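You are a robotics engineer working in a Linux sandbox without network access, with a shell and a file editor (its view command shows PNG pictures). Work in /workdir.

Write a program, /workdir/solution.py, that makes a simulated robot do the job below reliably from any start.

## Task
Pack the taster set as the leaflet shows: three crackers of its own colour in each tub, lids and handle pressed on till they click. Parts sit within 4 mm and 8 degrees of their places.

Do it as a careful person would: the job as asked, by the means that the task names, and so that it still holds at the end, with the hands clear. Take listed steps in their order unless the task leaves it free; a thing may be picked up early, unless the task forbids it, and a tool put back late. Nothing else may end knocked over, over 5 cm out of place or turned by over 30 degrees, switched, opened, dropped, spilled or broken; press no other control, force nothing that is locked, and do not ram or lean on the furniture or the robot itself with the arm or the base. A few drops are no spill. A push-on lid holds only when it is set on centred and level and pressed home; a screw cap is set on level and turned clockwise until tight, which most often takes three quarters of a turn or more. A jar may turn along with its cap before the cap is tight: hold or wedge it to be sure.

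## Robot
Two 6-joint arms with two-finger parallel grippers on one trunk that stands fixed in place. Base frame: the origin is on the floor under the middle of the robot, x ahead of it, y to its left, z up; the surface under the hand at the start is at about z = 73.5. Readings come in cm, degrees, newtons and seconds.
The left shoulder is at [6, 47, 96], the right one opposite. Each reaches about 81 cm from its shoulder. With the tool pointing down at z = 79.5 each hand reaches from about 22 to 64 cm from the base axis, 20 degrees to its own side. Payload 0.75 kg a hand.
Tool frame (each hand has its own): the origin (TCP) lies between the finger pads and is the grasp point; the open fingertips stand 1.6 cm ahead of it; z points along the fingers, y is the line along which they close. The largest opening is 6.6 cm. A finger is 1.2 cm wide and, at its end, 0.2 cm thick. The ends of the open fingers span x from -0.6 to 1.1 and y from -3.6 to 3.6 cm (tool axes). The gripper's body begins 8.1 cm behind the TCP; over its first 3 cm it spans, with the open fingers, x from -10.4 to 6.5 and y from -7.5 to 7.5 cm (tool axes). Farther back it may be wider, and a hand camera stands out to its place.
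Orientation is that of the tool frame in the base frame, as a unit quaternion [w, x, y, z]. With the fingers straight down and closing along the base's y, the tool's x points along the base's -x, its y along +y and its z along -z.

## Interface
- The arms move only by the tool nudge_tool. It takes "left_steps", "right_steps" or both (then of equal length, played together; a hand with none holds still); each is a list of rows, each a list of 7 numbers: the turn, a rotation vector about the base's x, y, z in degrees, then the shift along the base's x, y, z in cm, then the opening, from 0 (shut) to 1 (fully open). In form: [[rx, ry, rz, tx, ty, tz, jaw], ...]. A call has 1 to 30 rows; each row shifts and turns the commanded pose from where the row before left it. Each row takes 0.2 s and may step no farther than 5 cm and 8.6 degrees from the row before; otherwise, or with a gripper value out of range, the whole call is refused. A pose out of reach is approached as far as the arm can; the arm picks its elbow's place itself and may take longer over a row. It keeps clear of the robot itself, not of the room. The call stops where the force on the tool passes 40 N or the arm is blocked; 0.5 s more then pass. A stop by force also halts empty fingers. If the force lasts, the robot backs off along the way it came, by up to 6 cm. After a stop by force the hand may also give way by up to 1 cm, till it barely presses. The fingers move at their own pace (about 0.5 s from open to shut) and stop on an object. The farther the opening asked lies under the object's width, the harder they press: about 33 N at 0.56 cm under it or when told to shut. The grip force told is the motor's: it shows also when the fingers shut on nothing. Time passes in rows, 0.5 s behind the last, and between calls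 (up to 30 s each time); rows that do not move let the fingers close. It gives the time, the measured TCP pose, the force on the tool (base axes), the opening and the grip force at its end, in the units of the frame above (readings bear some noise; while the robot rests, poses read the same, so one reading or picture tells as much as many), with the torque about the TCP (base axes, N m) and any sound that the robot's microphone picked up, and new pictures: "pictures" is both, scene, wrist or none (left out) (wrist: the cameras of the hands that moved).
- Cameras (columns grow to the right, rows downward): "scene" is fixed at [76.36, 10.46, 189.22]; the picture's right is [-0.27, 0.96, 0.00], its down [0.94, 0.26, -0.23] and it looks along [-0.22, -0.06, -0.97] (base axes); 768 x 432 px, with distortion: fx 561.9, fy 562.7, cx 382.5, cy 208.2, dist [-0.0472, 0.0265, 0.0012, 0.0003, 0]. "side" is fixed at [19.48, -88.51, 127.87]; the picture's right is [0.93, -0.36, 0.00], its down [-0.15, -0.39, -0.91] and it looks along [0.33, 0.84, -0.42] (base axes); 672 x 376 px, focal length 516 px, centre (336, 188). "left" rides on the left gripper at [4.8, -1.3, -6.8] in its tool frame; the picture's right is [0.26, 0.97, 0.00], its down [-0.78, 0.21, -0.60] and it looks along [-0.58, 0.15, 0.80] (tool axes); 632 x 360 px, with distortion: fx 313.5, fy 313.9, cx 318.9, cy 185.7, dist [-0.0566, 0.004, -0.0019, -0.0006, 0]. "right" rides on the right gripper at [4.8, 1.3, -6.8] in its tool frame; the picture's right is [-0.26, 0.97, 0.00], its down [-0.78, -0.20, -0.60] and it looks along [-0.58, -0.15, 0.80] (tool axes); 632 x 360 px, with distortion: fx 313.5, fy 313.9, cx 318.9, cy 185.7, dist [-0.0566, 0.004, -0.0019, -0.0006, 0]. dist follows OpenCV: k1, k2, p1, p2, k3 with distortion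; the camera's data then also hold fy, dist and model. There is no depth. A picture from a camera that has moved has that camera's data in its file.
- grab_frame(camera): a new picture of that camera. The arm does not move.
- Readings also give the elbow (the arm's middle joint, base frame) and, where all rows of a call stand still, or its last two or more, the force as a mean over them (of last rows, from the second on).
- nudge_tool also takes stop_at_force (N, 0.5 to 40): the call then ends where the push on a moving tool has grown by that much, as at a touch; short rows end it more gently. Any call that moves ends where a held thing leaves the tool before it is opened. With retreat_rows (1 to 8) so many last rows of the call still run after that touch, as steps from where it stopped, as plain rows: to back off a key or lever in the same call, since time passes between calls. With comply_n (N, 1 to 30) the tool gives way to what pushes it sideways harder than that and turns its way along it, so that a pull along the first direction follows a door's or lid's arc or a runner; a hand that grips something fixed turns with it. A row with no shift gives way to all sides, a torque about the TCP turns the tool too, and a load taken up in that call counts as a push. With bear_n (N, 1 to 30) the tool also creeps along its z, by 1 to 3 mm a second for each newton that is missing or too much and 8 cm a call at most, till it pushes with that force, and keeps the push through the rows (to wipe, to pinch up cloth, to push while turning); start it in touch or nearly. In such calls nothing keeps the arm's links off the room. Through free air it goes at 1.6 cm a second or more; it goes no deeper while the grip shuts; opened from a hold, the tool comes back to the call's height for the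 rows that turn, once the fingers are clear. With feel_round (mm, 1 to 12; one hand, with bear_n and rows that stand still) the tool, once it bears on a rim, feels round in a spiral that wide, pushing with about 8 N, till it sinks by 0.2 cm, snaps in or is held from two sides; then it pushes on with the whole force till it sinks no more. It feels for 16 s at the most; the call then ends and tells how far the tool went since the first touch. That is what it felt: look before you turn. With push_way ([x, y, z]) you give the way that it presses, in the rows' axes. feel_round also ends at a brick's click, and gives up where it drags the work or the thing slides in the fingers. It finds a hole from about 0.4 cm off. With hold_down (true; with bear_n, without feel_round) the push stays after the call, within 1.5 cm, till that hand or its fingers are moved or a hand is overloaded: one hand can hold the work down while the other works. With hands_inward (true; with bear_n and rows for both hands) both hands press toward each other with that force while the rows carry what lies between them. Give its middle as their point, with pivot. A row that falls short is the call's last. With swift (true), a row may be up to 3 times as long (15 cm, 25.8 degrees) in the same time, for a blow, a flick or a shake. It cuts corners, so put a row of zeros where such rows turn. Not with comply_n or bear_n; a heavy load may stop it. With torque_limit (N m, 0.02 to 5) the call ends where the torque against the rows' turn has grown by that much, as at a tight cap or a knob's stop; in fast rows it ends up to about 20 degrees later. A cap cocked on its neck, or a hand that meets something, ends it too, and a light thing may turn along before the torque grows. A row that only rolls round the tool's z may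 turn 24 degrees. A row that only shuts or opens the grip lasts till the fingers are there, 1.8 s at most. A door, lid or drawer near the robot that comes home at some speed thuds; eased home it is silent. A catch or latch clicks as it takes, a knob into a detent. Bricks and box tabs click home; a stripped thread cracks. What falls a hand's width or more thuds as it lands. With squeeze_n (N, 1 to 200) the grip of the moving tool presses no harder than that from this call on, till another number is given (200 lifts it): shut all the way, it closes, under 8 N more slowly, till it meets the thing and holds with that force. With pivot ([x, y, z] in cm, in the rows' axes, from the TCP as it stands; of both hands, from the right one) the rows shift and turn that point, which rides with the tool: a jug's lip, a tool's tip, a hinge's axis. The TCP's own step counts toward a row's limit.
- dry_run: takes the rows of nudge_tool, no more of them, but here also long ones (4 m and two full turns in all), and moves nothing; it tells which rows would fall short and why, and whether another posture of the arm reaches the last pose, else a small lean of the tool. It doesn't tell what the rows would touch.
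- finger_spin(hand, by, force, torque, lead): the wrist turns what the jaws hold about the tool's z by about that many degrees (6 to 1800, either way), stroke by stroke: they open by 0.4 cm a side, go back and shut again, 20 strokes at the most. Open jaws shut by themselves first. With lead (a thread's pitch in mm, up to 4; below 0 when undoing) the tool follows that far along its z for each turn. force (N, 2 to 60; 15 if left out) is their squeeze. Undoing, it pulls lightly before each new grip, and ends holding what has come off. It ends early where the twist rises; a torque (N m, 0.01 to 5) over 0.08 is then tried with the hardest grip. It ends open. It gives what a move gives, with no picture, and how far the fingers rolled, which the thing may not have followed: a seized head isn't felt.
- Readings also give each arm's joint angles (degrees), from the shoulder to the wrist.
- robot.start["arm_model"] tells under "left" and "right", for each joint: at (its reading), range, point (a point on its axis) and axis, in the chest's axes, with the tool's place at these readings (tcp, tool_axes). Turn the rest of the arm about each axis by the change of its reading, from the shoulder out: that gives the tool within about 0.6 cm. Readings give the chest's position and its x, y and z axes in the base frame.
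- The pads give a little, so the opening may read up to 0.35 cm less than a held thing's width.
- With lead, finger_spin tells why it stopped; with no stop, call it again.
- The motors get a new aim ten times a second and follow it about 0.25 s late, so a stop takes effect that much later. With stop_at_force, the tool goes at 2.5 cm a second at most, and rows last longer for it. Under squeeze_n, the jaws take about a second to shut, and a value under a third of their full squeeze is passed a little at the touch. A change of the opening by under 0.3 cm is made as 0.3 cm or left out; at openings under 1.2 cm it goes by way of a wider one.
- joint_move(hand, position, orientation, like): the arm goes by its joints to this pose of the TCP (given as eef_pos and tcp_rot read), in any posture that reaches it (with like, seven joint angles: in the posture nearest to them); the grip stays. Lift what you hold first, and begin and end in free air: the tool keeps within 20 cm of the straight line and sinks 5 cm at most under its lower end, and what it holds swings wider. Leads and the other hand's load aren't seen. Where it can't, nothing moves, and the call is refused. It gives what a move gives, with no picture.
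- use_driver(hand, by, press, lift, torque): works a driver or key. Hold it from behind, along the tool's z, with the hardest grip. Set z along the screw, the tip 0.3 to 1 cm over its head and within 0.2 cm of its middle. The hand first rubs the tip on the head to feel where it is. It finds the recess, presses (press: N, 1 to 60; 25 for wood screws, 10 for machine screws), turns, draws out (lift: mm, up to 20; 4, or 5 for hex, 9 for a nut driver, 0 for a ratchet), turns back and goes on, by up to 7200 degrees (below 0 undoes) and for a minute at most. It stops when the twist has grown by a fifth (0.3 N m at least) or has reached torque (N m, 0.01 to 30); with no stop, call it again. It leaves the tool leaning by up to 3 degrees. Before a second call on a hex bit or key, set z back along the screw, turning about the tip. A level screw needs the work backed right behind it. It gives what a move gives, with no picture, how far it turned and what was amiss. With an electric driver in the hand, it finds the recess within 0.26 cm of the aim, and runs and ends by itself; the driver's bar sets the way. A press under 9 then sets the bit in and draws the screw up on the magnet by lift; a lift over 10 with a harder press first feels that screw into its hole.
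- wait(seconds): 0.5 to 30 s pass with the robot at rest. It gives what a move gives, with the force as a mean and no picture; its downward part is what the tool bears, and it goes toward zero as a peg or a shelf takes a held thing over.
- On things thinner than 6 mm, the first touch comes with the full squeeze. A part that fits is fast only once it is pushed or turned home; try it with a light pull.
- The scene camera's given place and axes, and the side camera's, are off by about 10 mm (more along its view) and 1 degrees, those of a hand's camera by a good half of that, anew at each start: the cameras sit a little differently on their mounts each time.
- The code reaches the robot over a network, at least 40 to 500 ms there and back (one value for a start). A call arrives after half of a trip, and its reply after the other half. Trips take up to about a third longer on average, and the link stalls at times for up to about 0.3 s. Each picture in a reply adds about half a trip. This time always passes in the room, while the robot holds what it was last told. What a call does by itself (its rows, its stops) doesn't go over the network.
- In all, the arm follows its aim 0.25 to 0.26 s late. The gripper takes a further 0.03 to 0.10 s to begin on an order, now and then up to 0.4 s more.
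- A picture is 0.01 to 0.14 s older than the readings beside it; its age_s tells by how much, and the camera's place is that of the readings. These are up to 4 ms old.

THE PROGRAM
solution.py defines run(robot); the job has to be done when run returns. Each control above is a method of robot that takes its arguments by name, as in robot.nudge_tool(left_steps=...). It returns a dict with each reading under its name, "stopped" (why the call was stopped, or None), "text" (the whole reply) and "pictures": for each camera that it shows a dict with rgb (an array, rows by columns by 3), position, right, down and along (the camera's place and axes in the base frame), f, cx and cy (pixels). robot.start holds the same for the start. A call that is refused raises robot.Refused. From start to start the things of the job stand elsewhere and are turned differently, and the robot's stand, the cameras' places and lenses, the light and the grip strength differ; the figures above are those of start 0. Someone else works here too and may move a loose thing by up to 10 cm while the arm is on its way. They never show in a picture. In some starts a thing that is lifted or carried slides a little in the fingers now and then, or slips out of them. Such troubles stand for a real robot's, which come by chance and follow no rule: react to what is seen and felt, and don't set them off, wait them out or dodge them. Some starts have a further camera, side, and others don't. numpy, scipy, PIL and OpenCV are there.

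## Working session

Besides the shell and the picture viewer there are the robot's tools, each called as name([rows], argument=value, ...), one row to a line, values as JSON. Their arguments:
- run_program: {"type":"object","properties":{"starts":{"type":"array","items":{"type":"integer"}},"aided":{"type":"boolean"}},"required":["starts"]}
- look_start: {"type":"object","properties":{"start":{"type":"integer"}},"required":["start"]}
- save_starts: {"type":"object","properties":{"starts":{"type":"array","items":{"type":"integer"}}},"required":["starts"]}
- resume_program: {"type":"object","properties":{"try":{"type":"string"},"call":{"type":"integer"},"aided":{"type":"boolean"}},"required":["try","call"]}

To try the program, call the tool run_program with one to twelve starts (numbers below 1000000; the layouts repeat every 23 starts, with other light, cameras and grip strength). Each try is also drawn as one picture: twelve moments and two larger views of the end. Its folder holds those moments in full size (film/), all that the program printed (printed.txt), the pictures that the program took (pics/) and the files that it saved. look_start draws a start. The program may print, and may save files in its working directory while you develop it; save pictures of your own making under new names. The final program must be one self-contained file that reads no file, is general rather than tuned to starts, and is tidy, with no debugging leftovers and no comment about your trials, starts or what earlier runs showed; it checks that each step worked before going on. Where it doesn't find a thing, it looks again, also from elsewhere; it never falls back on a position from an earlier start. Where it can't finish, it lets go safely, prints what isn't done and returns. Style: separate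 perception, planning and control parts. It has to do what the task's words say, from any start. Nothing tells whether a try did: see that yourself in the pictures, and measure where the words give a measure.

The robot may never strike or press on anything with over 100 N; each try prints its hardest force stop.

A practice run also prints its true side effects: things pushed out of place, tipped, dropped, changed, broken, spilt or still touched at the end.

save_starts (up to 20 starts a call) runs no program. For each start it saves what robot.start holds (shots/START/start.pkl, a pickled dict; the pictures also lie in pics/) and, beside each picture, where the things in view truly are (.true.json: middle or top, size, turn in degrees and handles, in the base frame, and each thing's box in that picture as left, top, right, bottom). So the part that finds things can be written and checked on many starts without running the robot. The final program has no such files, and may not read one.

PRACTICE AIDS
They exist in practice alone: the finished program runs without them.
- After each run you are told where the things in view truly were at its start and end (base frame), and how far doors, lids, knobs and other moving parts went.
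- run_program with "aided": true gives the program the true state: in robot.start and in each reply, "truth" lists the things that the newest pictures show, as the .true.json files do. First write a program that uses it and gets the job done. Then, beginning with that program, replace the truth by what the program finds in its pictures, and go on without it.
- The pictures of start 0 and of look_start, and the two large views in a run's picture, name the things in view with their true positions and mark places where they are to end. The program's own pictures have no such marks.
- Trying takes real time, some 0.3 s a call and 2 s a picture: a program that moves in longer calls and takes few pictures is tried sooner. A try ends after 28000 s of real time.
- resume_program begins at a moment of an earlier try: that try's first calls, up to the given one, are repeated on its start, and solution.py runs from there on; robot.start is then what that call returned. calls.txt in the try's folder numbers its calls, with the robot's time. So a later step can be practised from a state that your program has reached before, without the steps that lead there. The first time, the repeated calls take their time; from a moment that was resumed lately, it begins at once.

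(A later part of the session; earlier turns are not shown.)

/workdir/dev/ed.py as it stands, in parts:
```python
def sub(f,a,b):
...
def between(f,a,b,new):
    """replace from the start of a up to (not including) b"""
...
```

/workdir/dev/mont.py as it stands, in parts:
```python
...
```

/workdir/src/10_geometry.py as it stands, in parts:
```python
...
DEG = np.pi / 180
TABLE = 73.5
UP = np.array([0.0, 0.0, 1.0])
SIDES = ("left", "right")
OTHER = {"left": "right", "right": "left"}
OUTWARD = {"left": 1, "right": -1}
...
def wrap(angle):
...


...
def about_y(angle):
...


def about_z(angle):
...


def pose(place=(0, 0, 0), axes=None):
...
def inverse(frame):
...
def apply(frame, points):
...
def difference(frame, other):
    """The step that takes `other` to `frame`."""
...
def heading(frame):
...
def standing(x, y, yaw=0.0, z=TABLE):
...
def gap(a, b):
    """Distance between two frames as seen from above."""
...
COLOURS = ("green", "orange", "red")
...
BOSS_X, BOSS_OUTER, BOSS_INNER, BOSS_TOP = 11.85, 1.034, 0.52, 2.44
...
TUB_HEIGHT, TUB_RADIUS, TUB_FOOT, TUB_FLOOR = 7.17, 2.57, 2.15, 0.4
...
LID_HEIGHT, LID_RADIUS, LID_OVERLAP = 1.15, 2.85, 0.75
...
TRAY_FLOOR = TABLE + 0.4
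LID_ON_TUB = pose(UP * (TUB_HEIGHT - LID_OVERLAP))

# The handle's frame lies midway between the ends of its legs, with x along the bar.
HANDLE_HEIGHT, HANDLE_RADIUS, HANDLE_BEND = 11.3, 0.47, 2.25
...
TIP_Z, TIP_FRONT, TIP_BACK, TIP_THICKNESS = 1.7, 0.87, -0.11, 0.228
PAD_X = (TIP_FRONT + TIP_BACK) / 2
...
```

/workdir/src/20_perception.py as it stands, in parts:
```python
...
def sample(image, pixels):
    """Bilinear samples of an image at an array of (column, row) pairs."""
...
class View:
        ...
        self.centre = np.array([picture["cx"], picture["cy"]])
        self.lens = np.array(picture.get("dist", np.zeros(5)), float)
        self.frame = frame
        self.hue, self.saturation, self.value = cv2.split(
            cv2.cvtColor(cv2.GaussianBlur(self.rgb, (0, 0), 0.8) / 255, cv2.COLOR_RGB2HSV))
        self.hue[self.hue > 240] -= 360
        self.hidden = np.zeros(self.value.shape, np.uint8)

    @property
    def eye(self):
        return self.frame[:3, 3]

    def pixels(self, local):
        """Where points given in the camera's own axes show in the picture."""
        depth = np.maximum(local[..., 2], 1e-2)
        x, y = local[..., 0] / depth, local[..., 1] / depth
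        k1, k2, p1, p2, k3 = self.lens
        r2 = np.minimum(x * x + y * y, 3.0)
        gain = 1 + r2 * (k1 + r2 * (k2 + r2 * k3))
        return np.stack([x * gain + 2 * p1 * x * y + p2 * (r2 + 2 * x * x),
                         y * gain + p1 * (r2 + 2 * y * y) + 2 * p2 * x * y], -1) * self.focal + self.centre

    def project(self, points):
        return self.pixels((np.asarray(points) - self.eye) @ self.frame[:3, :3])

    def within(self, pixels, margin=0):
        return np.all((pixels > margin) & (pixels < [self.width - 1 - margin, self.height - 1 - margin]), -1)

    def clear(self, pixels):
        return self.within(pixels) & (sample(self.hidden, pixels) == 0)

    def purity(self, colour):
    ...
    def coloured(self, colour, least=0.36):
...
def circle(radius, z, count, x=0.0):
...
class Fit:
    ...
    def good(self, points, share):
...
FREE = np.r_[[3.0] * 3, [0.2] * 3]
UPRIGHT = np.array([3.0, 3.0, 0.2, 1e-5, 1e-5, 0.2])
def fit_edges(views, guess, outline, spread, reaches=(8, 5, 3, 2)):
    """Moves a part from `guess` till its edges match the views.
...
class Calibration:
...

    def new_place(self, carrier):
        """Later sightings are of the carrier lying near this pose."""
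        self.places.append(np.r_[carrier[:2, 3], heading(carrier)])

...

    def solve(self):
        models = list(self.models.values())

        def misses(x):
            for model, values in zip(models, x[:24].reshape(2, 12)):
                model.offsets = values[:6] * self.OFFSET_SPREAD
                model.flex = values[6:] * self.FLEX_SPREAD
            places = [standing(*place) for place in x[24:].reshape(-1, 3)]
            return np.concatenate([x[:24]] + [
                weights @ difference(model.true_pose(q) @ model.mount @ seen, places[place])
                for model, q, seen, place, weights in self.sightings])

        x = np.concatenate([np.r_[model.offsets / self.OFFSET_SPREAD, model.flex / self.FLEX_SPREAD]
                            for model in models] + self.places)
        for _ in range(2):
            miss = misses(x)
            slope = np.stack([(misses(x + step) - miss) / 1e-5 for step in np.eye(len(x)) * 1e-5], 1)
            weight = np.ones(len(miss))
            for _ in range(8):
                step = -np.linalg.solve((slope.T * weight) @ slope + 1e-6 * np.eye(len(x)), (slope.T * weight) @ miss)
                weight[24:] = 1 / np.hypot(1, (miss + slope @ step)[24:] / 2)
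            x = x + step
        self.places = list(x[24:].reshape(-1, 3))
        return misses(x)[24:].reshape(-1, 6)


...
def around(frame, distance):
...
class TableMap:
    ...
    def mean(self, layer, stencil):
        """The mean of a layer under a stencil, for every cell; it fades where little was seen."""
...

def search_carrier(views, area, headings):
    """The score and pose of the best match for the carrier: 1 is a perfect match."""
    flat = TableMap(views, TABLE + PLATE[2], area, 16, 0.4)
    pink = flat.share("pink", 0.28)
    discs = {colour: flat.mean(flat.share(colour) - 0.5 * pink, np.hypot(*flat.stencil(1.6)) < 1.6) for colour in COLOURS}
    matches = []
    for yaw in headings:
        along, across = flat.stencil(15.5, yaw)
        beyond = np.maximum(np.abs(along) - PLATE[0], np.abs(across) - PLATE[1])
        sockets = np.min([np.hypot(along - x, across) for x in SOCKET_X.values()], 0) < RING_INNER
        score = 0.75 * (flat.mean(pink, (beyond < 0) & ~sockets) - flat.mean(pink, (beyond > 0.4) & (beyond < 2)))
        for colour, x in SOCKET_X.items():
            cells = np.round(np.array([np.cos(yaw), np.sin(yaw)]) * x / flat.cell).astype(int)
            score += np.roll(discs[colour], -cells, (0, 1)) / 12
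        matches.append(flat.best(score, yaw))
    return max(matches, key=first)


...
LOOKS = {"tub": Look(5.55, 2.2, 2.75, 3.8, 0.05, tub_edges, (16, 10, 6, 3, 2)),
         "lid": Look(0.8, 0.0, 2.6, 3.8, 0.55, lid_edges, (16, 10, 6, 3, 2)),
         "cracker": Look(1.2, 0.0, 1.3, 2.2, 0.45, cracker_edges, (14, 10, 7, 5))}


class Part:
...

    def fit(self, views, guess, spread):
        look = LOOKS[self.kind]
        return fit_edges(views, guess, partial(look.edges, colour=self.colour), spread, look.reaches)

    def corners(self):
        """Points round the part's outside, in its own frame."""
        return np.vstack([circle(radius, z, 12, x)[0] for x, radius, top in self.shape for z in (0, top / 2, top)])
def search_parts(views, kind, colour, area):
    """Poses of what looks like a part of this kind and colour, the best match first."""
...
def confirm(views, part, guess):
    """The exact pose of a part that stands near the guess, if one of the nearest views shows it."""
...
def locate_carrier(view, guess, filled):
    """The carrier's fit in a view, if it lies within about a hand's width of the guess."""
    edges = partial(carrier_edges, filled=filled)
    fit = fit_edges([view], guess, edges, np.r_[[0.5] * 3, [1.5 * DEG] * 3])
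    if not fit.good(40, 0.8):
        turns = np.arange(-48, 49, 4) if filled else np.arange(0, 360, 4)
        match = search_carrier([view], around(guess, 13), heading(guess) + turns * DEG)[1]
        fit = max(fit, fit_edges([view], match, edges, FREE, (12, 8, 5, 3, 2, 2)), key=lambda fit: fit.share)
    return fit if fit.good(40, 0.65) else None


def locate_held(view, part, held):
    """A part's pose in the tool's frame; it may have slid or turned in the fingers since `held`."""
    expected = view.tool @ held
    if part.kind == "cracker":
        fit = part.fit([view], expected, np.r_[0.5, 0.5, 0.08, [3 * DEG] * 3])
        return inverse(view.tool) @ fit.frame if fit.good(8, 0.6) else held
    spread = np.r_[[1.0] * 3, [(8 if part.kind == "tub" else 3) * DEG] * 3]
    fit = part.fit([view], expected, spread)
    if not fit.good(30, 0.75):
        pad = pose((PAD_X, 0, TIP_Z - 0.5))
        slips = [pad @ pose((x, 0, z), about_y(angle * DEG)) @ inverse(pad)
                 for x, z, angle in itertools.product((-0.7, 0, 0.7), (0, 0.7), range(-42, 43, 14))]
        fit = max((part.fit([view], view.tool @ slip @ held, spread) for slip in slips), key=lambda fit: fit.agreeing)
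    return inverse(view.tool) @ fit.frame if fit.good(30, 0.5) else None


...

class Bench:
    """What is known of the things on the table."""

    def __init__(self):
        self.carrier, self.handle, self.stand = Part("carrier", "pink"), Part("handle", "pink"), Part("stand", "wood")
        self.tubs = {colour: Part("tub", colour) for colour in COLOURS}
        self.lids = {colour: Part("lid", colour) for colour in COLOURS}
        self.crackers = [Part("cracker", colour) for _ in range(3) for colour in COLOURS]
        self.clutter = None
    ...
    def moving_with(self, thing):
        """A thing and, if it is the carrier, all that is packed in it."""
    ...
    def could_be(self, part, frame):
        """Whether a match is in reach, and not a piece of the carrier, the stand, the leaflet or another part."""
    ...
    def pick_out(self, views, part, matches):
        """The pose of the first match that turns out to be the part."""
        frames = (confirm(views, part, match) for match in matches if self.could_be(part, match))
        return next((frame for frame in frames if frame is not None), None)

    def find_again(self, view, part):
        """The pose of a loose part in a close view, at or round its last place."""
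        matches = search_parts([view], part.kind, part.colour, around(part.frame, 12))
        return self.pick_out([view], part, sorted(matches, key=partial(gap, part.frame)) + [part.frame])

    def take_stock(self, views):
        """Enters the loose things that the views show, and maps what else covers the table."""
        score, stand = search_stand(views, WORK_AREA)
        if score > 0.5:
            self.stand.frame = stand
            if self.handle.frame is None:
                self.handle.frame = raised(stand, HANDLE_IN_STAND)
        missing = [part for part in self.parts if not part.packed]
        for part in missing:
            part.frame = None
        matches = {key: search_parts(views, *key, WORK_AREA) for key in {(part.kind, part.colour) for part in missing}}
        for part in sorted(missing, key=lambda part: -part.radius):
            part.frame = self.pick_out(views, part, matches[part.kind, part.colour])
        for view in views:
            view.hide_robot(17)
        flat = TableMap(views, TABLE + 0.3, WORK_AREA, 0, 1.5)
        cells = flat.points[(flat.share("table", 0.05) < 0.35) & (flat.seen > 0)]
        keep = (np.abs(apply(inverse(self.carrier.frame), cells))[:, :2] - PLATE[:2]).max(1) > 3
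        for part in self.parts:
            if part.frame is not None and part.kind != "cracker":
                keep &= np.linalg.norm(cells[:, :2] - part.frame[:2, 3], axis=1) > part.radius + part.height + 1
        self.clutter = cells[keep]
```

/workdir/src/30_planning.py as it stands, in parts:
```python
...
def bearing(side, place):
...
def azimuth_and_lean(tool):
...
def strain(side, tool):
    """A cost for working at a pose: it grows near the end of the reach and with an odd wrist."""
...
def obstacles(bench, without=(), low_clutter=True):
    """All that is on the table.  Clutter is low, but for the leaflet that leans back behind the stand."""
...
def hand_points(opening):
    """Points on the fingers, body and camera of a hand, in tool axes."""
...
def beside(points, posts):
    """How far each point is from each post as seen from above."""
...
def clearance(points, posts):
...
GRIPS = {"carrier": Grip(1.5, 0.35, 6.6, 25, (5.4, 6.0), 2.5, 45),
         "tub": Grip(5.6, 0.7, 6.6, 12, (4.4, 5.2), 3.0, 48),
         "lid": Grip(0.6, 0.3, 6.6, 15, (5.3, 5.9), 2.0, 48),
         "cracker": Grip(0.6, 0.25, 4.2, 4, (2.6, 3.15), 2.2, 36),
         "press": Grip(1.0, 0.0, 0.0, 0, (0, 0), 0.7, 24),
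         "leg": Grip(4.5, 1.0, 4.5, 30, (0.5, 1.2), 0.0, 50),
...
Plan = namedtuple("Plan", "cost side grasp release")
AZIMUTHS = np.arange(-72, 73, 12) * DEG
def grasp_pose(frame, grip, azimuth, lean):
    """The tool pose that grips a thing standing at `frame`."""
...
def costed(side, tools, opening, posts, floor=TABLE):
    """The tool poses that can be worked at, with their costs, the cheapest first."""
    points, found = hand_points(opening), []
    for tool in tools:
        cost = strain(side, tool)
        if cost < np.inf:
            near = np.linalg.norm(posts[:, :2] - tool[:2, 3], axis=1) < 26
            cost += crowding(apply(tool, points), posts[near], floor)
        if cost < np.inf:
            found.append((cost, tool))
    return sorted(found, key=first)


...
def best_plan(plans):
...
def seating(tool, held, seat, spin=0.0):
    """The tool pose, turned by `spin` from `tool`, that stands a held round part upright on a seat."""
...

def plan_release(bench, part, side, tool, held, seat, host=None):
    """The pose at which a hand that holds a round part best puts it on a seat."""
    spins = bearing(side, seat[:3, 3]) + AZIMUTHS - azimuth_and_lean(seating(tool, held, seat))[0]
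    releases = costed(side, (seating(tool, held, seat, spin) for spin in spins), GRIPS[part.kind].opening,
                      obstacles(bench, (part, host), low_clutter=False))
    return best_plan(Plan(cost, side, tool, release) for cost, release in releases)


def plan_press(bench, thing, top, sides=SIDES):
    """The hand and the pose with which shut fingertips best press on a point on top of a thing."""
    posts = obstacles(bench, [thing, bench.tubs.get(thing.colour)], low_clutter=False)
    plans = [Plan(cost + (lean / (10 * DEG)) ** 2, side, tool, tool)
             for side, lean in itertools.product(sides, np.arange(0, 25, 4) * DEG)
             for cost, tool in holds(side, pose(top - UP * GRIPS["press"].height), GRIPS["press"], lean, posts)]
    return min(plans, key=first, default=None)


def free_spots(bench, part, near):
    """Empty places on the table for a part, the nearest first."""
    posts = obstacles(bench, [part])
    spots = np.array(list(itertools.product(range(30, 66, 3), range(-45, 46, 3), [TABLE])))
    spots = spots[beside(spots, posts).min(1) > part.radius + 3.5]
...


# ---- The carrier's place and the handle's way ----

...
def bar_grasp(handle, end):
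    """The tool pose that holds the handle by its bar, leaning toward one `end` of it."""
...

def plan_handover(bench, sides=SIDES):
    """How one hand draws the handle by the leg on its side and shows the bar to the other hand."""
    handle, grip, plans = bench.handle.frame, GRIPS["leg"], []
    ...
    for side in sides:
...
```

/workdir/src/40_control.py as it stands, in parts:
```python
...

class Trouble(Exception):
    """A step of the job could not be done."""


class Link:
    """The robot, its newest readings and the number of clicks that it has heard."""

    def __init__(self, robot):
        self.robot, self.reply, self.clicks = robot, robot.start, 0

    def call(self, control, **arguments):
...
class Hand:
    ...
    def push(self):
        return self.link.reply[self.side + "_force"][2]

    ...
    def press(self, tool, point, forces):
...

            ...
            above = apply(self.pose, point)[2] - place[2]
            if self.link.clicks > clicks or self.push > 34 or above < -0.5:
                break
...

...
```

View /workdir/start0/pics/000_scene.png

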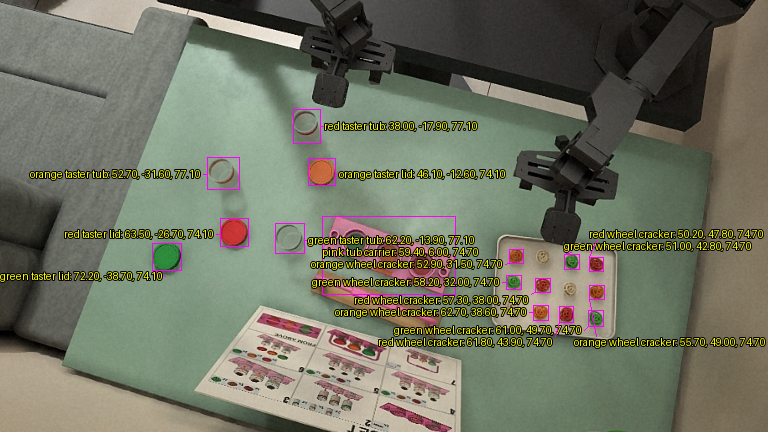

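View /workdir/runs/025_start9/film.png

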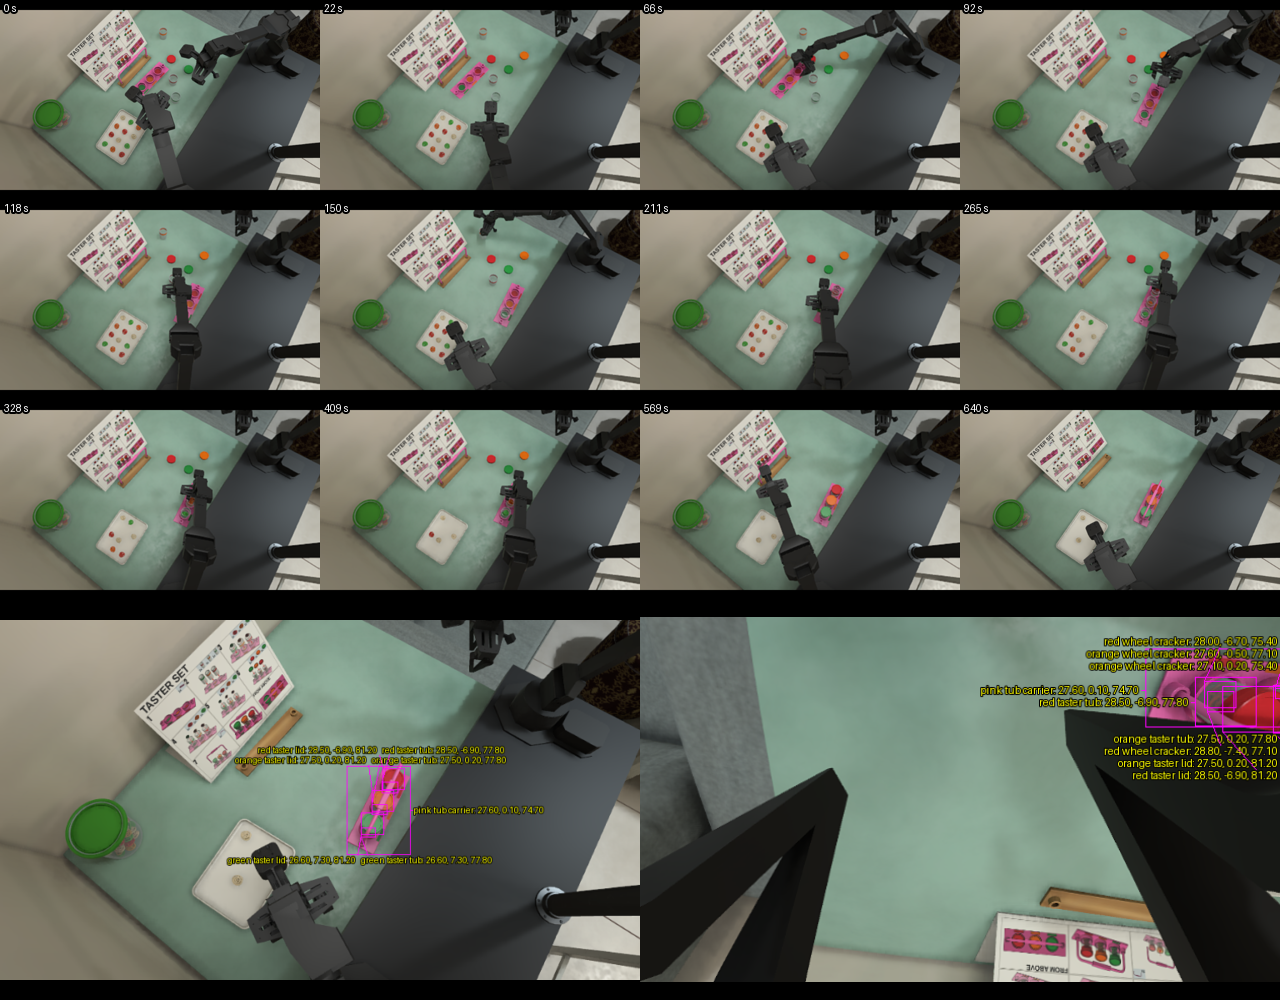

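```bash
cd /workdir; cat runs/025_start9/printed.txt | cut -c1-220 | tail -95; ls v | tail -30; cat dev/sv.py; cat dev/lg.py; cat dev/nv.py
```

```text
[204]   held [-0.02 -0.03  0.    0.57  0.82  0.16] (22 0.92) Terr [-0.08 -0.25 -0.19] tilt 0
[204]   seated green tub [-0.06  0.1   0.02 -0.15  0.09 -0.  ] True (90 0.97) Terr [-0.06 -0.15  0.02] tilt 0
[208]   held [ 0.03 -0.01 -0.01  0.28  0.02  0.08] (20 0.83) Terr [-0.09 -0.22 -0.08] tilt 2
[209]   let go green cracker [26.52  7.34 80.7 ] F [2.0, -2.5, 4.8] w 2.77
[212]   seated green tub [-0.    0.11  0.01 -0.36 -0.18 -0.  ] True (134 0.97) Terr [-0.   -0.13  0.01] tilt 0
[212]   IN [('gtu', [-0.2, -0.1, 4.3], 0), ('gcr', [0.2, -0.4, 1.9], 180), ('gcr', [0.4, -0.3, 5.2], 15), ('gcr', [-0.6, 0.3, 3.6], 180)]
[212] CHECKPOINT orange cracker
[212]   plan left cost 0.0 lean 0 az -0>0
[213]   find orange cracker [-0.21 -0.2   0.01] (34 0.85) Terr [-0.   -0.25  0.01] tilt 0
[216]   find orange cracker [ 0.08 -0.01  0.  ] (31 0.78) Terr [ 0.07 -0.26  0.01] tilt 0
[220]   grip 2.92 4.7 at [-0.18  0.   -0.13 -0.07  0.03 -0.09]
[221]   held [-0.    0.06 -0.02  1.38 -1.31 -0.11] (19 0.70) Terr [ 0.01 -0.18 -0.18] tilt 0
[221]   seated orange tub [-0.08 -0.03  0.01 -0.11  0.1  -0.  ] True (86 0.97) Terr [-0.01 -0.14  0.01] tilt 0
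[224]   held [0. 0. 0. 0. 0. 0.] (14 0.56) Terr [ 0.02 -0.2  -0.08] tilt 2
[225]   let go orange cracker [27.43  0.12 80.65] F [-0.3, 0.1, 3.3] w 2.92
[228]   seated orange tub [-0.06 -0.07  0.02 -0.31 -0.16 -0.  ] True (119 0.88) Terr [ 0.02 -0.17  0.02] tilt 0
[228]   IN [('otu', [-0.0, -0.2, 4.3], 0), ('ocr', [-0.2, -0.6, 1.9], 0), ('ocr', [-1.1, -0.2, 5.3], 94), ('ocr', [0.6, -0.1, 3.6], 178)]
[228] CHECKPOINT red cracker
[228]   plan left cost 0.2 lean 12 az -0>0
[229]   find red cracker [-0.1  -0.15  0.  ] (38 0.95) Terr [ 0.12 -0.18  0.  ] tilt 0
[231]   find red cracker [0.01 0.01 0.01] (31 0.78) Terr [ 0.13 -0.17  0.01] tilt 0
[238]   grip 2.92 4.7 at [-0.16 -0.09 -0.01 -0.18  0.01 -0.25]
[239]   held [-0.03 -0.   -0.03  0.29 -2.08 -0.15] (20 0.80) Terr [-0.03 -0.36 -0.15] tilt 0
[239]   seated red tub [ 0.09  0.1   0.02 -0.01 -0.21  0.  ] True (96 0.97) Terr [-0.07 -0.18  0.02] tilt 0
[243]   held [-0.03  0.   -0.01  1.02 -0.77 -0.28] (16 0.67) Terr [ 0.07 -0.28 -0.11] tilt 2
[244]   let go red cracker [28.56 -6.97 80.67] F [1.6, -3.2, 4.2] w 2.92
[247]   seated red tub [ 0.12  0.1   0.03 -0.27 -0.16 -0.  ] True (145 0.95) Terr [-0.04 -0.17  0.03] tilt 0
[247]   IN [('rtu', [-0.2, 0.0, 4.3], 0), ('rcr', [0.4, 0.2, 3.6], 176), ('rcr', [-0.4, -0.5, 1.9], 0), ('rcr', [-1.2, -0.3, 5.3], 78)]
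[247] CHECKPOINT green lid
[247]   plan right cost 0.2 lean 12 az 0>-0
[249]   find green lid [-0.3  -0.03  0.1 ] (67 0.93) Terr [-0.22 -0.26  0.07] tilt 0
[251]   find green lid [-0.01 -0.02  0.01] (55 0.86) Terr [-0.24 -0.28  0.09] tilt 0
[254]   grip 5.66 12.0 at [-0.06 -0.09 -0.04 -0.11 -0.03 -0.32]
[255]   held [-0.11  0.    0.   -0.23 -0.58  0.05] (54 0.90) Terr [-0.08 -0.18  0.12] tilt 0
[255]   seated green tub [-0.01  0.16  0.05  0.23 -0.01 -0.  ] True (76 0.97) Terr [-0.   -0.09  0.05] tilt 0
[261]   held [ 0.    0.01 -0.01  0.11  0.1  -0.02] (55 0.92) Terr [-0.03 -0.21  0.15] tilt 0
[263]      press [ 0.07 -0.09  0.1 ] [-4.8, -11.8, 10.2] 
[263]      press [ 0.07 -0.01  0.16] [3.7, 10.0, 1.3] 
[263]   let go green lid [26.56  7.38 80.83] F [3.7, 10.0, 1.3] w 5.66
[271]      press [0.02 0.12 0.04] [0.1, -0.4, 12.8] 
[271]      press [ 0.    0.1  -0.06] [0.9, -1.6, 16.9] snap
[271]      press [ 0.01  0.1  -0.04] [-1.5, 3.2, 0.8] 
[272]   IN [('gtu', [-0.0, 0.0, 4.3], 0), ('gcr', [0.2, -0.3, 1.9], 180), ('gcr', [0.5, -0.3, 5.2], 16), ('gcr', [-0.5, 0.4, 3.6], 180), ('gli', [-0.0, 0.0, 7.7], 0)]
[272] CHECKPOINT orange lid
[272]   plan right cost 0.0 lean 0 az 0>-0
[274]   find orange lid [-0.14  0.07  0.12] (71 0.99) Terr [-0.42 -0.2   0.04] tilt 0
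[276]   find orange lid [0.02 0.01 0.01] (68 0.94) Terr [-0.4  -0.19  0.06] tilt 0
[279]   grip 5.66 13.2 at [ 0.12 -0.01  0.    0.2  -0.53 -0.09]
[280]   held [ 0.    0.01  0.01 -0.37 -1.31  0.  ] (53 0.91) Terr [-0.14 -0.22  0.04] tilt 0
[280]   seated orange tub [-0.08 -0.    0.01  0.18  0.06 -0.  ] True (71 1.00) Terr [-0.11 -0.11  0.01] tilt 0
[283]   held [ 0.    0.   -0.01 -0.24  0.14 -0.01] (58 1.00) Terr [-0.08 -0.18  0.19] tilt 1
[285]      press [-0.04 -0.14  0.14] [-1.7, -4.2, 7.9] 
[285]      press [-0.   -0.1   0.15] [6.7, 14.6, 1.7] 
[285]   let go orange lid [27.39 -0.03 80.79] F [6.7, 14.6, 1.7] w 5.66
[293]      press [-0.02 -0.03  0.16] [-1.0, -3.7, 14.5] 
[293]      press [-0.02 -0.02  0.06] [2.3, 5.3, 19.5] snap
[293]      press [ 0.01 -0.01  0.08] [6.2, 13.1, 1.5] 
[294]   IN [('otu', [0.0, 0.0, 4.3], 0), ('ocr', [-0.2, -0.5, 1.9], 0), ('ocr', [-1.1, -0.1, 5.3], 93), ('ocr', [0.6, 0.0, 3.6], 177), ('oli', [0.0, 0.0, 7.7], 0)]
[294] CHECKPOINT red lid
[294]   plan right cost 0.0 lean 4 az -0>-0
[295]   find red lid [-0.23  0.1   0.18] (71 0.99) Terr [-0.24 -0.25  0.13] tilt 0
[298]   find red lid [-0.    0.02 -0.01] (67 0.93) Terr [-0.24 -0.23  0.12] tilt 0
[301]   grip 5.66 12.3 at [-0.03  0.04 -0.11  0.11  0.47  0.28]
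[302]   held [-0.03  0.01  0.03 -0.07 -1.37 -0.  ] (49 0.83) Terr [-0.13 -0.2   0.09] tilt 1
[302]   seated red tub [-0.02  0.2   0.    0.2  -0.04 -0.  ] True (77 1.00) Terr [-0.18 -0.08  0.  ] tilt 0
[306]   held [ 0.11  0.09 -0.08  2.2  -0.83 -0.09] (40 0.71) Terr [-0.32 -0.25  0.17] tilt 1
[308]      press [0.02 0.03 0.11] [0.4, 2.6, 10.8] 
[308]      press [0.03 0.04 0.14] [5.8, 10.9, 2.8] 
[308]   let go red lid [28.31 -6.92 80.84] F [5.8, 10.9, 2.8] w 5.66
[318]      press [-0.02 -0.03  0.16] [1.4, 1.0, 11.1] 
[318]      press [-0.02 -0.01  0.13] [-2.2, -5.1, 15.8] 
[318]      press [-0.    0.02  0.09] [0.7, 0.1, 21.8] 
[318]      press [-0.02 -0.01  0.02] [-4.5, -8.3, 26.7] snap
[318]      press [-0.   -0.01  0.07] [3.7, 5.2, 0.7] 
[319]   IN [('rtu', [-0.2, 0.0, 4.3], 0), ('rcr', [0.4, 0.2, 3.6], 175), ('rcr', [-0.4, -0.5, 1.9], 0), ('rcr', [-1.0, -0.3, 5.0], 47), ('rli', [-0.2, 0.0, 7.7], 0)]
[319] CHECKPOINT pink handle
[319]   plan left cost 1.8 lean 45 az -3>-10
[322]   handle True [ 0.27  0.2   0.02  0.   -0.   -1.18] (261 0.87) T?
[322]   plan left cost 1.9 lean 45 az -4>-10
[327]   grip 0.86 32.8 at [-0.16 -0.09 -0.01 -0.18  0.01 -0.25]
[331]   handle True [-0.14 -0.09 -0.16  0.24 -0.17  0.72] (171 0.86) T?
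[336]   grip 1.48 32.8 at [-0.03  0.04 -0.11  0.11  0.47  0.28]
[336]   let go pink handle [ 44.83 -15.69  77.02] F [-3.1, 1.6, 3.0] w 0.86
[344]   handle True [ 0.09  0.12  0.2  -0.59  0.27  0.19] (373 0.72) T?
[352]      press [-0.01  0.07  0.16] [1.0, 1.5, 6.5] 
[352]      press [0.02 0.11 0.13] [2.3, 2.4, 10.5] 
[352]      press [-0.02  0.06  0.12] [1.6, 2.9, 15.1] 
[352]      press [-0.06  0.01  0.12] [-0.7, -0.4, 17.0] 
[352]      press [-0.1  -0.17  0.01] [-1.0, -1.4, 21.1] snap
[352]      press [-0.09 -0.11  0.02] [5.5, 9.0, -0.2] 
[352]   let go pink handle [27.47 -0.03 74.13] F [5.5, 9.0, -0.2] w 1.48
[354]   IN []
[354] PACKED
[357]   IN [('gtu', [-0.0, 0.0, 4.3], 0), ('gcr', [0.2, -0.4, 1.9], 180), ('gcr', [0.5, -0.3, 5.2], 17), ('gcr', [-0.6, 0.4, 3.6], 180), ('otu', [-0.1, -0.1, 4.3], 0), ('ocr', [-0.2, -0.5, 1.9], 0), ('ocr', [-1.1, -0.1, 
[358] real s 848 cpu 24
a.png
b.png
c.png
h.png
"""sv.py RUN out cols ids...: overlays of what was fitted in these calls"""
from nv import *
R=Run(sys.argv[1]); ims=[]; lab=[]; S=float(sys.argv[4])
for i in map(int,sys.argv[5:]):
    v=R.view(i); items=[]
    for j,t,k in R.N:
        if k.get('id')==v_id(v,i) if 0 else (k.get('id') or (None,))[0]==i or any(x[0]==i for x in k.get('ids',[])):
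            F=k.get('found'); F=k.get('last') if F is None else F
            if t in('again','seated','held'):
                items.append(((v.tool@F if t=='held' else F),partial(LOOKS[k['part'][0]].edges,colour=k['part'][1])))
            if t=='carrier': items.append((F,partial(carrier_edges,filled=k['filled'])))
            if t=='handle' and abs(F[2,3]-TABLE)<30 and F[2,3]>70: items.append((F,handle_edges))
    ims.append(draw(v,items,S)); lab.append(i)
mont(ims,int(sys.argv[3]),sys.argv[2],1,lab)
import pickle,glob,cv2,numpy as np,sys
sys.path.insert(0,'/workdir/dev')
from mont import mont
np.set_printoptions(precision=2,suppress=True,linewidth=220)
def rundir(n,s=None): return sorted(glob.glob('/workdir/runs/%03d_start%s'%(int(n),'*' if s is None else s)))[0]
class Pic(dict):
    def __getitem__(s,k):
        v=dict.__getitem__(s,k)
        return cv2.imdecode(v,1) if k=='rgb' and v.ndim<3 else v
def load(n,s=None):
    L=pickle.load(open(rundir(n,s)+'/log.pkl','rb'))
    for t,k,r in L:
        if 'pictures' in r: r['pictures']={c:Pic(p) for c,p in r['pictures'].items()}
    return L
def lib():
    g={}
    for f in sorted(glob.glob('/workdir/src/*.py')): exec(compile(open(f).read(),f,'exec'),g)
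    return g
if __name__=='__main__':
    L=load(*sys.argv[1].split('_')); out,cols,scale=sys.argv[2],int(sys.argv[3]),float(sys.argv[4]); ims=[];lab=[]
    for a in sys.argv[5:]:
        r=a.split(':')[0].split('-')
        for i in range(int(r[0]),min(int(r[-1])+1,len(L))):
          for c,p in L[i][2].get('pictures',{}).items():
            if ':' in a and a.split(':')[1]!=c: continue
            ims.append(p['rgb'][...,::-1].copy()); lab.append(f'{i} {c}')
    mont(ims,cols,out,scale,lab); print(lab)
"""views of a run with the calibration that they had"""
from pf import *
class Run:
    def __init__(s,run):
        run=str(run); s.name=run; s.L=load(*run.split('_')); s.N=pickle.load(open(rundir(*run.split('_'))+'/notes.pkl','rb'))[0]
        s.cal={k['id']:k for i,t,k in s.N if t=='view'}
    def notes(s,tag): return [k for i,t,k in s.N if t==tag]
    def view(s,id):
        if isinstance(id,int): id=[k for k in s.cal if k[0]==id][0]
        k=s.cal[id]; m=ArmModel(id[1]); m.offsets,m.flex,m.mount=k['offsets'],k['flex'],k['mount']; return WristView(s.L[id[0]][2],m)
    def truth(s,id): return s.L[id[0]][2].get('truth') or []
def tframe(t): return standing(*t['centre'][:2],t['yaw']*DEG,t['foot_top_z'][0])
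def tname(kind,c): return {'tub':c+' taster tub','lid':c+' taster lid','cracker':c+' wheel cracker','carrier':'pink tub carrier','handle':'pink carrier handle'}[kind]
def draw(v,items,S=1.5):
    im=np.clip(v.rgb[...,::-1],0,255).astype(np.uint8).copy(); im[v.hidden>0]=(im[v.hidden>0]*.6+[60,0,0]).astype(np.uint8); im=cv2.resize(im,None,fx=S,fy=S,interpolation=cv2.INTER_CUBIC)
    for F,outline in items:
        for e in outline(apply(inverse(F),v.eye)):
            if len(e.points):
                for p in v.project(apply(F,e.points)):
                    if abs(p).max()<3000: cv2.circle(im,tuple(np.round(((p+.5)*S-.5)*4).astype(int)),5,(255,255,0),-1,cv2.LINE_AA,2)
    return im
```

```bash
cd /workdir; rm -rf src_old4; cp -r src src_old4; cat > /tmp/e5.py <<'EOF'
import sys; sys.path.insert(0,'/workdir/dev')
from ed import *

# ---------------- geometry
sub('g','LID_ON_TUB = pose(UP * (TUB_HEIGHT - LID_OVERLAP))\n',
 'LID_ON_TUB = pose(UP * (TUB_HEIGHT - LID_OVERLAP))\nCRACKER_IN_MOUTH = pose(UP * (TUB_HEIGHT - 0.45))\n')

# ---------------- perception
between('p','    def new_place(self, carrier):','    def solve(self):','''    @property
    def carrier(self):
        return standing(*self.places[-1])

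    def add(self, view, fit):
        """Takes in a sighting.  One that is farther off than the arm can be wrong is of a new place."""
        doubt = 1.0 if sum(sighting[0] is view.model for sighting in self.sightings) > 2 else 3.5
        if (not self.places or gap(fit.frame, self.carrier) > 1.5 * doubt
                or abs(wrap(heading(fit.frame) - heading(self.carrier))) > 3.5 * DEG * doubt):
            self.places.append(np.r_[fit.frame[:2, 3], heading(fit.frame)])
        covariance = np.linalg.inv(fit.information / 6 + np.diag(1 / FREE ** 2)) + np.diag(self.WOBBLE ** 2)
        self.sightings.append((view.model, view.q, inverse(view.frame) @ fit.frame, len(self.places) - 1,
                               np.linalg.cholesky(np.linalg.inv(covariance)).T))
        self.solve()

''')
sub('p','''def search_carrier(views, area, headings):
    """The score and pose of the best match for the carrier: 1 is a perfect match."""
''','''def found(results):
    """The first of some results that is not None."""
    return next((result for result in results if result is not None), None)


def search_carrier(views, area, last=None):
    """The score (up to 1) and pose of the best match for the carrier, headed much like `last` if given."""
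    headings = np.arange(0, 360, 4) * DEG if last is None else heading(last) + np.arange(-48, 49, 4) * DEG
''')
sub('p','''        turns = np.arange(-48, 49, 4) if filled else np.arange(0, 360, 4)
        match = search_carrier([view], around(guess, 13), heading(guess) + turns * DEG)[1]
''','''        match = search_carrier([view], around(guess, 13), guess if filled else None)[1]
''')
sub('p','''    def fit(self, views, guess, spread):
        look = LOOKS[self.kind]
        return fit_edges(views, guess, partial(look.edges, colour=self.colour), spread, look.reaches)
''','''    def fit(self, views, guess, spread):
        if self.kind == "handle":
            return fit_edges(views, guess, handle_edges, spread, HANDLE_REACHES)
        look = LOOKS[self.kind]
        return fit_edges(views, guess, partial(look.edges, colour=self.colour), spread, look.reaches)
''')
sub('p','''cracker_edges, (14, 10, 7, 5))}
''','''cracker_edges, (14, 10, 7, 5))}
HANDLE_REACHES = (16, 10, 6, 3, 2)
''')
between('p','def locate_held(view, part, held):','class Bench:','''def locate_held(views, part, tool, held):
    """A part's pose in the frame of the tool that holds it; it may have slid or turned since `held`."""
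    if part.kind == "cracker":
        fit = part.fit(views, tool @ held, np.r_[0.5, 0.5, 0.08, [3 * DEG] * 3])
        return inverse(tool) @ fit.frame if fit.good(8, 0.6) else held
    shift, twist, points, sure = {"tub": (1.0, 8, 30, 0.75), "lid": (1.0, 3, 30, 0.75), "handle": (0.6, 2, 60, 0.65)}[part.kind]
    spread = np.r_[[shift] * 3, [twist * DEG] * 3]
    fit = part.fit(views, tool @ held, spread)
    if not fit.good(points, sure):
        pad = pose((PAD_X, 0, TIP_Z - 0.5))
        slips = [pad @ pose((x, 0, z), about_y(angle * DEG)) @ inverse(pad)
                 for x, z, angle in itertools.product((0, -0.7, 0.7), (0, 0.7), range(-42, 43, 7))]
        other = max((part.fit(views, tool @ slip @ held, spread) for slip in slips), key=lambda fit: fit.agreeing)
        if other.agreeing > 1.15 * fit.agreeing:
            fit = other
    return inverse(tool) @ fit.frame if fit.good(points, 0.5) else None


def locate_seated(view, tub, socket):
    """The pose of a tub that stands in its socket, where it has a little play."""
    fit = tub.fit([view], socket, np.r_[0.4, 0.4, 0.06, [0.7 * DEG] * 3])
    return fit.frame if fit.good(40, 0.55) and gap(fit.frame, socket) < 0.9 else None


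def locate_on_tub(view, lid, tub):
    """The pose of a lid that lies on a tub standing at `tub`, be it askew."""
    fit = lid.fit([view], tub @ LID_ON_TUB, np.r_[0.5, 0.5, 0.15, [2 * DEG] * 3])
    top = view.project(apply(fit.frame, np.vstack([circle(radius, LID_HEIGHT, 16)[0] for radius in (0.8, 1.6, 2.4)])))
    top = top[view.clear(top)]
    covered = len(top) > 16 and sample(view.coloured(lid.colour), top).mean() > 0.6
    return fit.frame if covered and fit.good(20, 0.45) and gap(fit.frame, tub) < 1.5 else None


def locate_standing_handle(views, guess, sunk):
    """The pose of the handle, whose legs stand `sunk` deep in holes."""
    fit = fit_edges(views, guess, partial(handle_edges, sunk=sunk), UPRIGHT, HANDLE_REACHES)
    return fit.frame if fit.good(60, 0.55) else None


def locate_over_carrier(views, tools, bench, held):
    """The carrier's pose, and the handle's in the tool that held it while the views were taken.

    Each camera is first set right by the carrier, so that the two agree far better than either
    agrees with the arms.
    """
    edges = partial(carrier_edges, filled=COLOURS)
    fit = fit_edges(views, bench.carrier.frame, edges, np.r_[0.5, 0.5, 0.03, 1e-4, 1e-4, 0.02])
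    if not fit.good(100, 0.65):
        return None, None
    for view, tool in zip(views, tools):
        own = fit_edges([view], fit.frame, edges, np.r_[[0.08] * 3, [0.15 * DEG] * 3], (4, 3, 2))
        view.frame = inverse(tool) @ fit.frame @ inverse(own.frame) @ view.frame
    return fit.frame, locate_held(views, bench.handle, np.eye(4), held)


''')
sub('p','''    @property
    def filled(self):''','''    @property
    def complete(self):
        """Whether the place of every thing is known."""
        return self.stand.frame is not None and all(part.frame is not None for part in self.parts)

    @property
    def filled(self):''')
sub('p','''        frames = (confirm(views, part, match) for match in matches if self.could_be(part, match))
        return next((frame for frame in frames if frame is not None), None)
''','''        return found(confirm(views, part, match) for match in matches if self.could_be(part, match))
''')
sub('p','''        matches = search_parts([view], part.kind, part.colour, around(part.frame, 12))
''','''        if part.kind == "lid" and part.frame[2, 3] > TABLE + TUB_HEIGHT / 2:
            return locate_on_tub(view, part, self.tubs[part.colour].frame)
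        matches = search_parts([view], part.kind, part.colour, around(part.frame, 12))
''')
sub('p','''    def take_stock(self, views):
''','''    def check_sockets(self, views):
        """Notes which tubs stand in their sockets.  Gives the poses of the lids that lie loose on them."""
        laid = {}
        for colour in COLOURS:
            tub, lid, socket = self.tubs[colour], self.lids[colour], self.socket(colour)
            if tub.packed and not lid.packed:
                laid[lid] = found(locate_on_tub(view, lid, socket) for view in views)
            if laid.get(lid) is None and not lid.packed:
                tub.frame = found(locate_seated(view, tub, socket) for view in views)
                tub.packed = tub.frame is not None
        return {lid: frame for lid, frame in laid.items() if frame is not None}

    def take_stock(self, views, known):
''')
sub('p','''        """Enters the loose things that the views show, and maps what else covers the table."""''',
'''        """Enters the loose things, from `known` poses or the views, and maps what else covers the table."""''')
sub('p','''        missing = [part for part in self.parts if not part.packed]
        for part in missing:
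            part.frame = None
''','''        for part in self.parts:
            if not part.packed:
                part.frame = known.get(part)
        missing = [part for part in self.parts if part.frame is None]
''')

# ---------------- planning
sub('l','''    points, found = hand_points(opening), []
''','''    points, usable = hand_points(opening), []
''')
sub('l','''            found.append((cost, tool))
    return sorted(found, key=first)''','''            usable.append((cost, tool))
    return sorted(usable, key=first)''')
between('l','def plan_release(','def plan_press(','''def seatings(side, tool, held, seat):
    """The tool poses, all round, that stand a held thing upright on a seat."""
    spins = bearing(side, seat[:3, 3]) + AZIMUTHS - azimuth_and_lean(seating(tool, held, seat))[0]
    return [seating(tool, held, seat, spin) for spin in spins]


def plan_release(bench, part, side, tool, held, seat, host=None):
    """The pose at which a hand that holds a round part best puts it on a seat."""
    releases = costed(side, seatings(side, tool, held, seat), GRIPS[part.kind].opening,
                      obstacles(bench, (part, host), low_clutter=False))
    return best_plan(Plan(cost, side, tool, release) for cost, release in releases)


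''')
between('l','def free_spots(','# ---- The carrier','''def plan_set_aside(bench, thing, side, tool, held):
    """The pose at which a hand stands what it holds on a free part of the table, near where it was."""
    posts = obstacles(bench, bench.moving_with(thing))
    spots = np.array(list(itertools.product(range(30, 66, 3), range(-45, 46, 3), [TABLE])))
    spots = spots[beside(spots, posts).min(1) > thing.radius + 3.5]
    for spot in sorted(spots, key=lambda spot: np.linalg.norm(spot - thing.frame[:3, 3]) + (spot[0] - 42) ** 2 / 20):
        releases = [release for release in seatings(side, tool, held, pose(spot))
                    if beside(apply(release @ held, thing.corners()), posts).min() > 2]
        plan = best_plan(Plan(cost, side, tool, release) for cost, release
                         in costed(side, releases, GRIPS[thing.kind].opening, posts, TABLE - 0.5) if cost < 6)
        if plan is not None:
            return plan
    return None


''')
between('l','def plan_handover(',None,'''def plan_showing(bench, side, grasps):
    """With which of some costed grasps of its leg, and where, a hand best shows the handle to the other."""
    posts, end, plans = obstacles(bench, [bench.handle], low_clutter=False), OUTWARD[side], []
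    for x, y, yaw in itertools.product((42, 45, 48), range(4, 21, 4), range(-60, 31, 15)):
        shown = standing(x, -end * y, (90 + end * yaw) * DEG, TABLE + 4)
        taking = strain(OTHER[side], bar_grasp(shown, end))
        if taking < np.inf and clearance(apply(shown, bench.handle.corners()), posts) > 1.8:
            for cost, grasp in grasps:
                plans += [Plan(cost + more + taking, side, grasp, release) for more, release
                          in costed(side, [shown @ inverse(bench.handle.frame) @ grasp], GRIPS["leg"].opening, posts)]
    return best_plan(plans)


def plan_handover(bench, sides=SIDES):
    """How one hand draws the handle by the leg on its side and shows the bar to the other hand."""
    handle, grip, plans = bench.handle.frame, GRIPS["leg"], []
    posts = obstacles(bench, [bench.handle], low_clutter=False)
    for side in sides:
        end = OUTWARD[side]
        leg = handle @ pose((end * BOSS_X, 0, 0))
        tools = [grasp_pose(leg, grip, heading(handle) - end * angle * DEG + (end < 0) * np.pi, lean * DEG)
                 for angle in range(70, 151, 10) for lean in range(30, grip.most_lean + 1, 5)]
        plans.append(plan_showing(bench, side, costed(side, tools, grip.opening, posts)[:6]))
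    return min(filter(None, plans), key=first, default=None)


def over_bosses(carrier, tool, held):
    """The pose nearest to `tool` that holds the handle's legs level with the mouths of their holes."""
    ends = [carrier @ pose(BOSS_TOP * UP, about_z(angle)) @ inverse(held) for angle in (0, np.pi)]
    return min(ends, key=lambda end: np.linalg.norm(difference(end, tool)[3:]))


# ---- The order of work ----

ATTEMPTS = 4


def next_part(bench):
    """The next part in the leaflet's order, or None when no more can be done.

    Tubs and lids go to the leftmost socket first, and a part that gave trouble waits for its fellows.
    A cracker that no search finds may have fallen into its tub, so the work goes on without it.
    """
    colours = sorted(COLOURS, key=lambda colour: -bench.socket(colour)[1, 3])
    crackers = [cracker for cracker in bench.crackers if cracker.frame is not None or cracker.failures < 2]
    for stage in (map(bench.tubs.get, colours), crackers, map(bench.lids.get, colours), [bench.handle]):
        part = min((part for part in stage if not part.packed), key=lambda part: part.failures, default=None)
        if part is not None:
            return part if part.failures < ATTEMPTS else None
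    return None
''')

# ---------------- control
sub('c','''        return self.link.reply[self.side + "_force"][2]''','''        return np.linalg.norm(self.link.reply[self.side + "_force"])''')
sub('c','''self.push > 34''','''self.push > 37''')
sub('c','''class Trouble(Exception):
    """A step of the job could not be done."""
''','''class Trouble(Exception):
    """A step of the job could not be done."""


def need(value, complaint):
    """The value, unless it is None or False."""
    if value is None or value is False or value is np.False_:
        raise Trouble(complaint)
    return value
''')
EOF
python /tmp/e5.py; grep -n "found" src/20_perception.py | head -20; grep -h "heard\|!!" runs/02[45]*/printed.txt | cut -c1-150 | sed 's/^\[[0-9]*\] //' | sort | uniq -c | sort -rn | head -20
```

```text
157:    Returns the points that were found, their pixels, the normals there and their weights, and the
202:    found = peak[rows, best] & (top > 12)
203:    return (points[found], (pixels + offset[:, None] * normal)[found], normal[found],
204:            np.clip(top[found] / 50, 0, 1), len(points))
496:def found(results):
731:        return found(confirm(views, part, match) for match in matches if self.could_be(part, match))
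746:                laid[lid] = found(locate_on_tub(view, lid, socket) for view in views)
748:                tub.frame = found(locate_seated(view, tub, socket) for view in views)
      2 !! None thud, thud
      1 !! stopped in row 5 (right hand): the force on the tool passed its limit at 40 N (the readings are from after the stop); the commanded pose is no
      1 !! stopped in row 16 (left hand): the force on the tool passed its limit at 40 N (the readings are from after the stop); the commanded pose is n
      1 !! None thud
      1 !! MOVED red taster lid [65.0, -18.6, 74.1] 80.0 [64.1, -17.6, 74.1] 77.0 0
      1 !! MOVED pink tub carrier [30.7, 3.1, 74.7] -102.0 [31.4, 6.0, 74.7] -102.0 0
      1 !! MOVED orange taster lid [43.2, -0.9, 74.1] 32.0 [39.6, -0.5, 74.1] 46.0 0
      1 !! MOVED orange taster lid [39.6, -0.5, 74.1] 46.0 [43.3, 0.1, 74.1] 67.0 0
      1 !! MOVED green taster lid [53.0, -9.0, 74.1] -35.0 [54.2, -7.9, 74.1] -35.0 0
      1 !! MOVED green taster lid [48.4, -12.8, 74.1] -35.0 [53.0, -9.0, 74.1] -35.0 0
```

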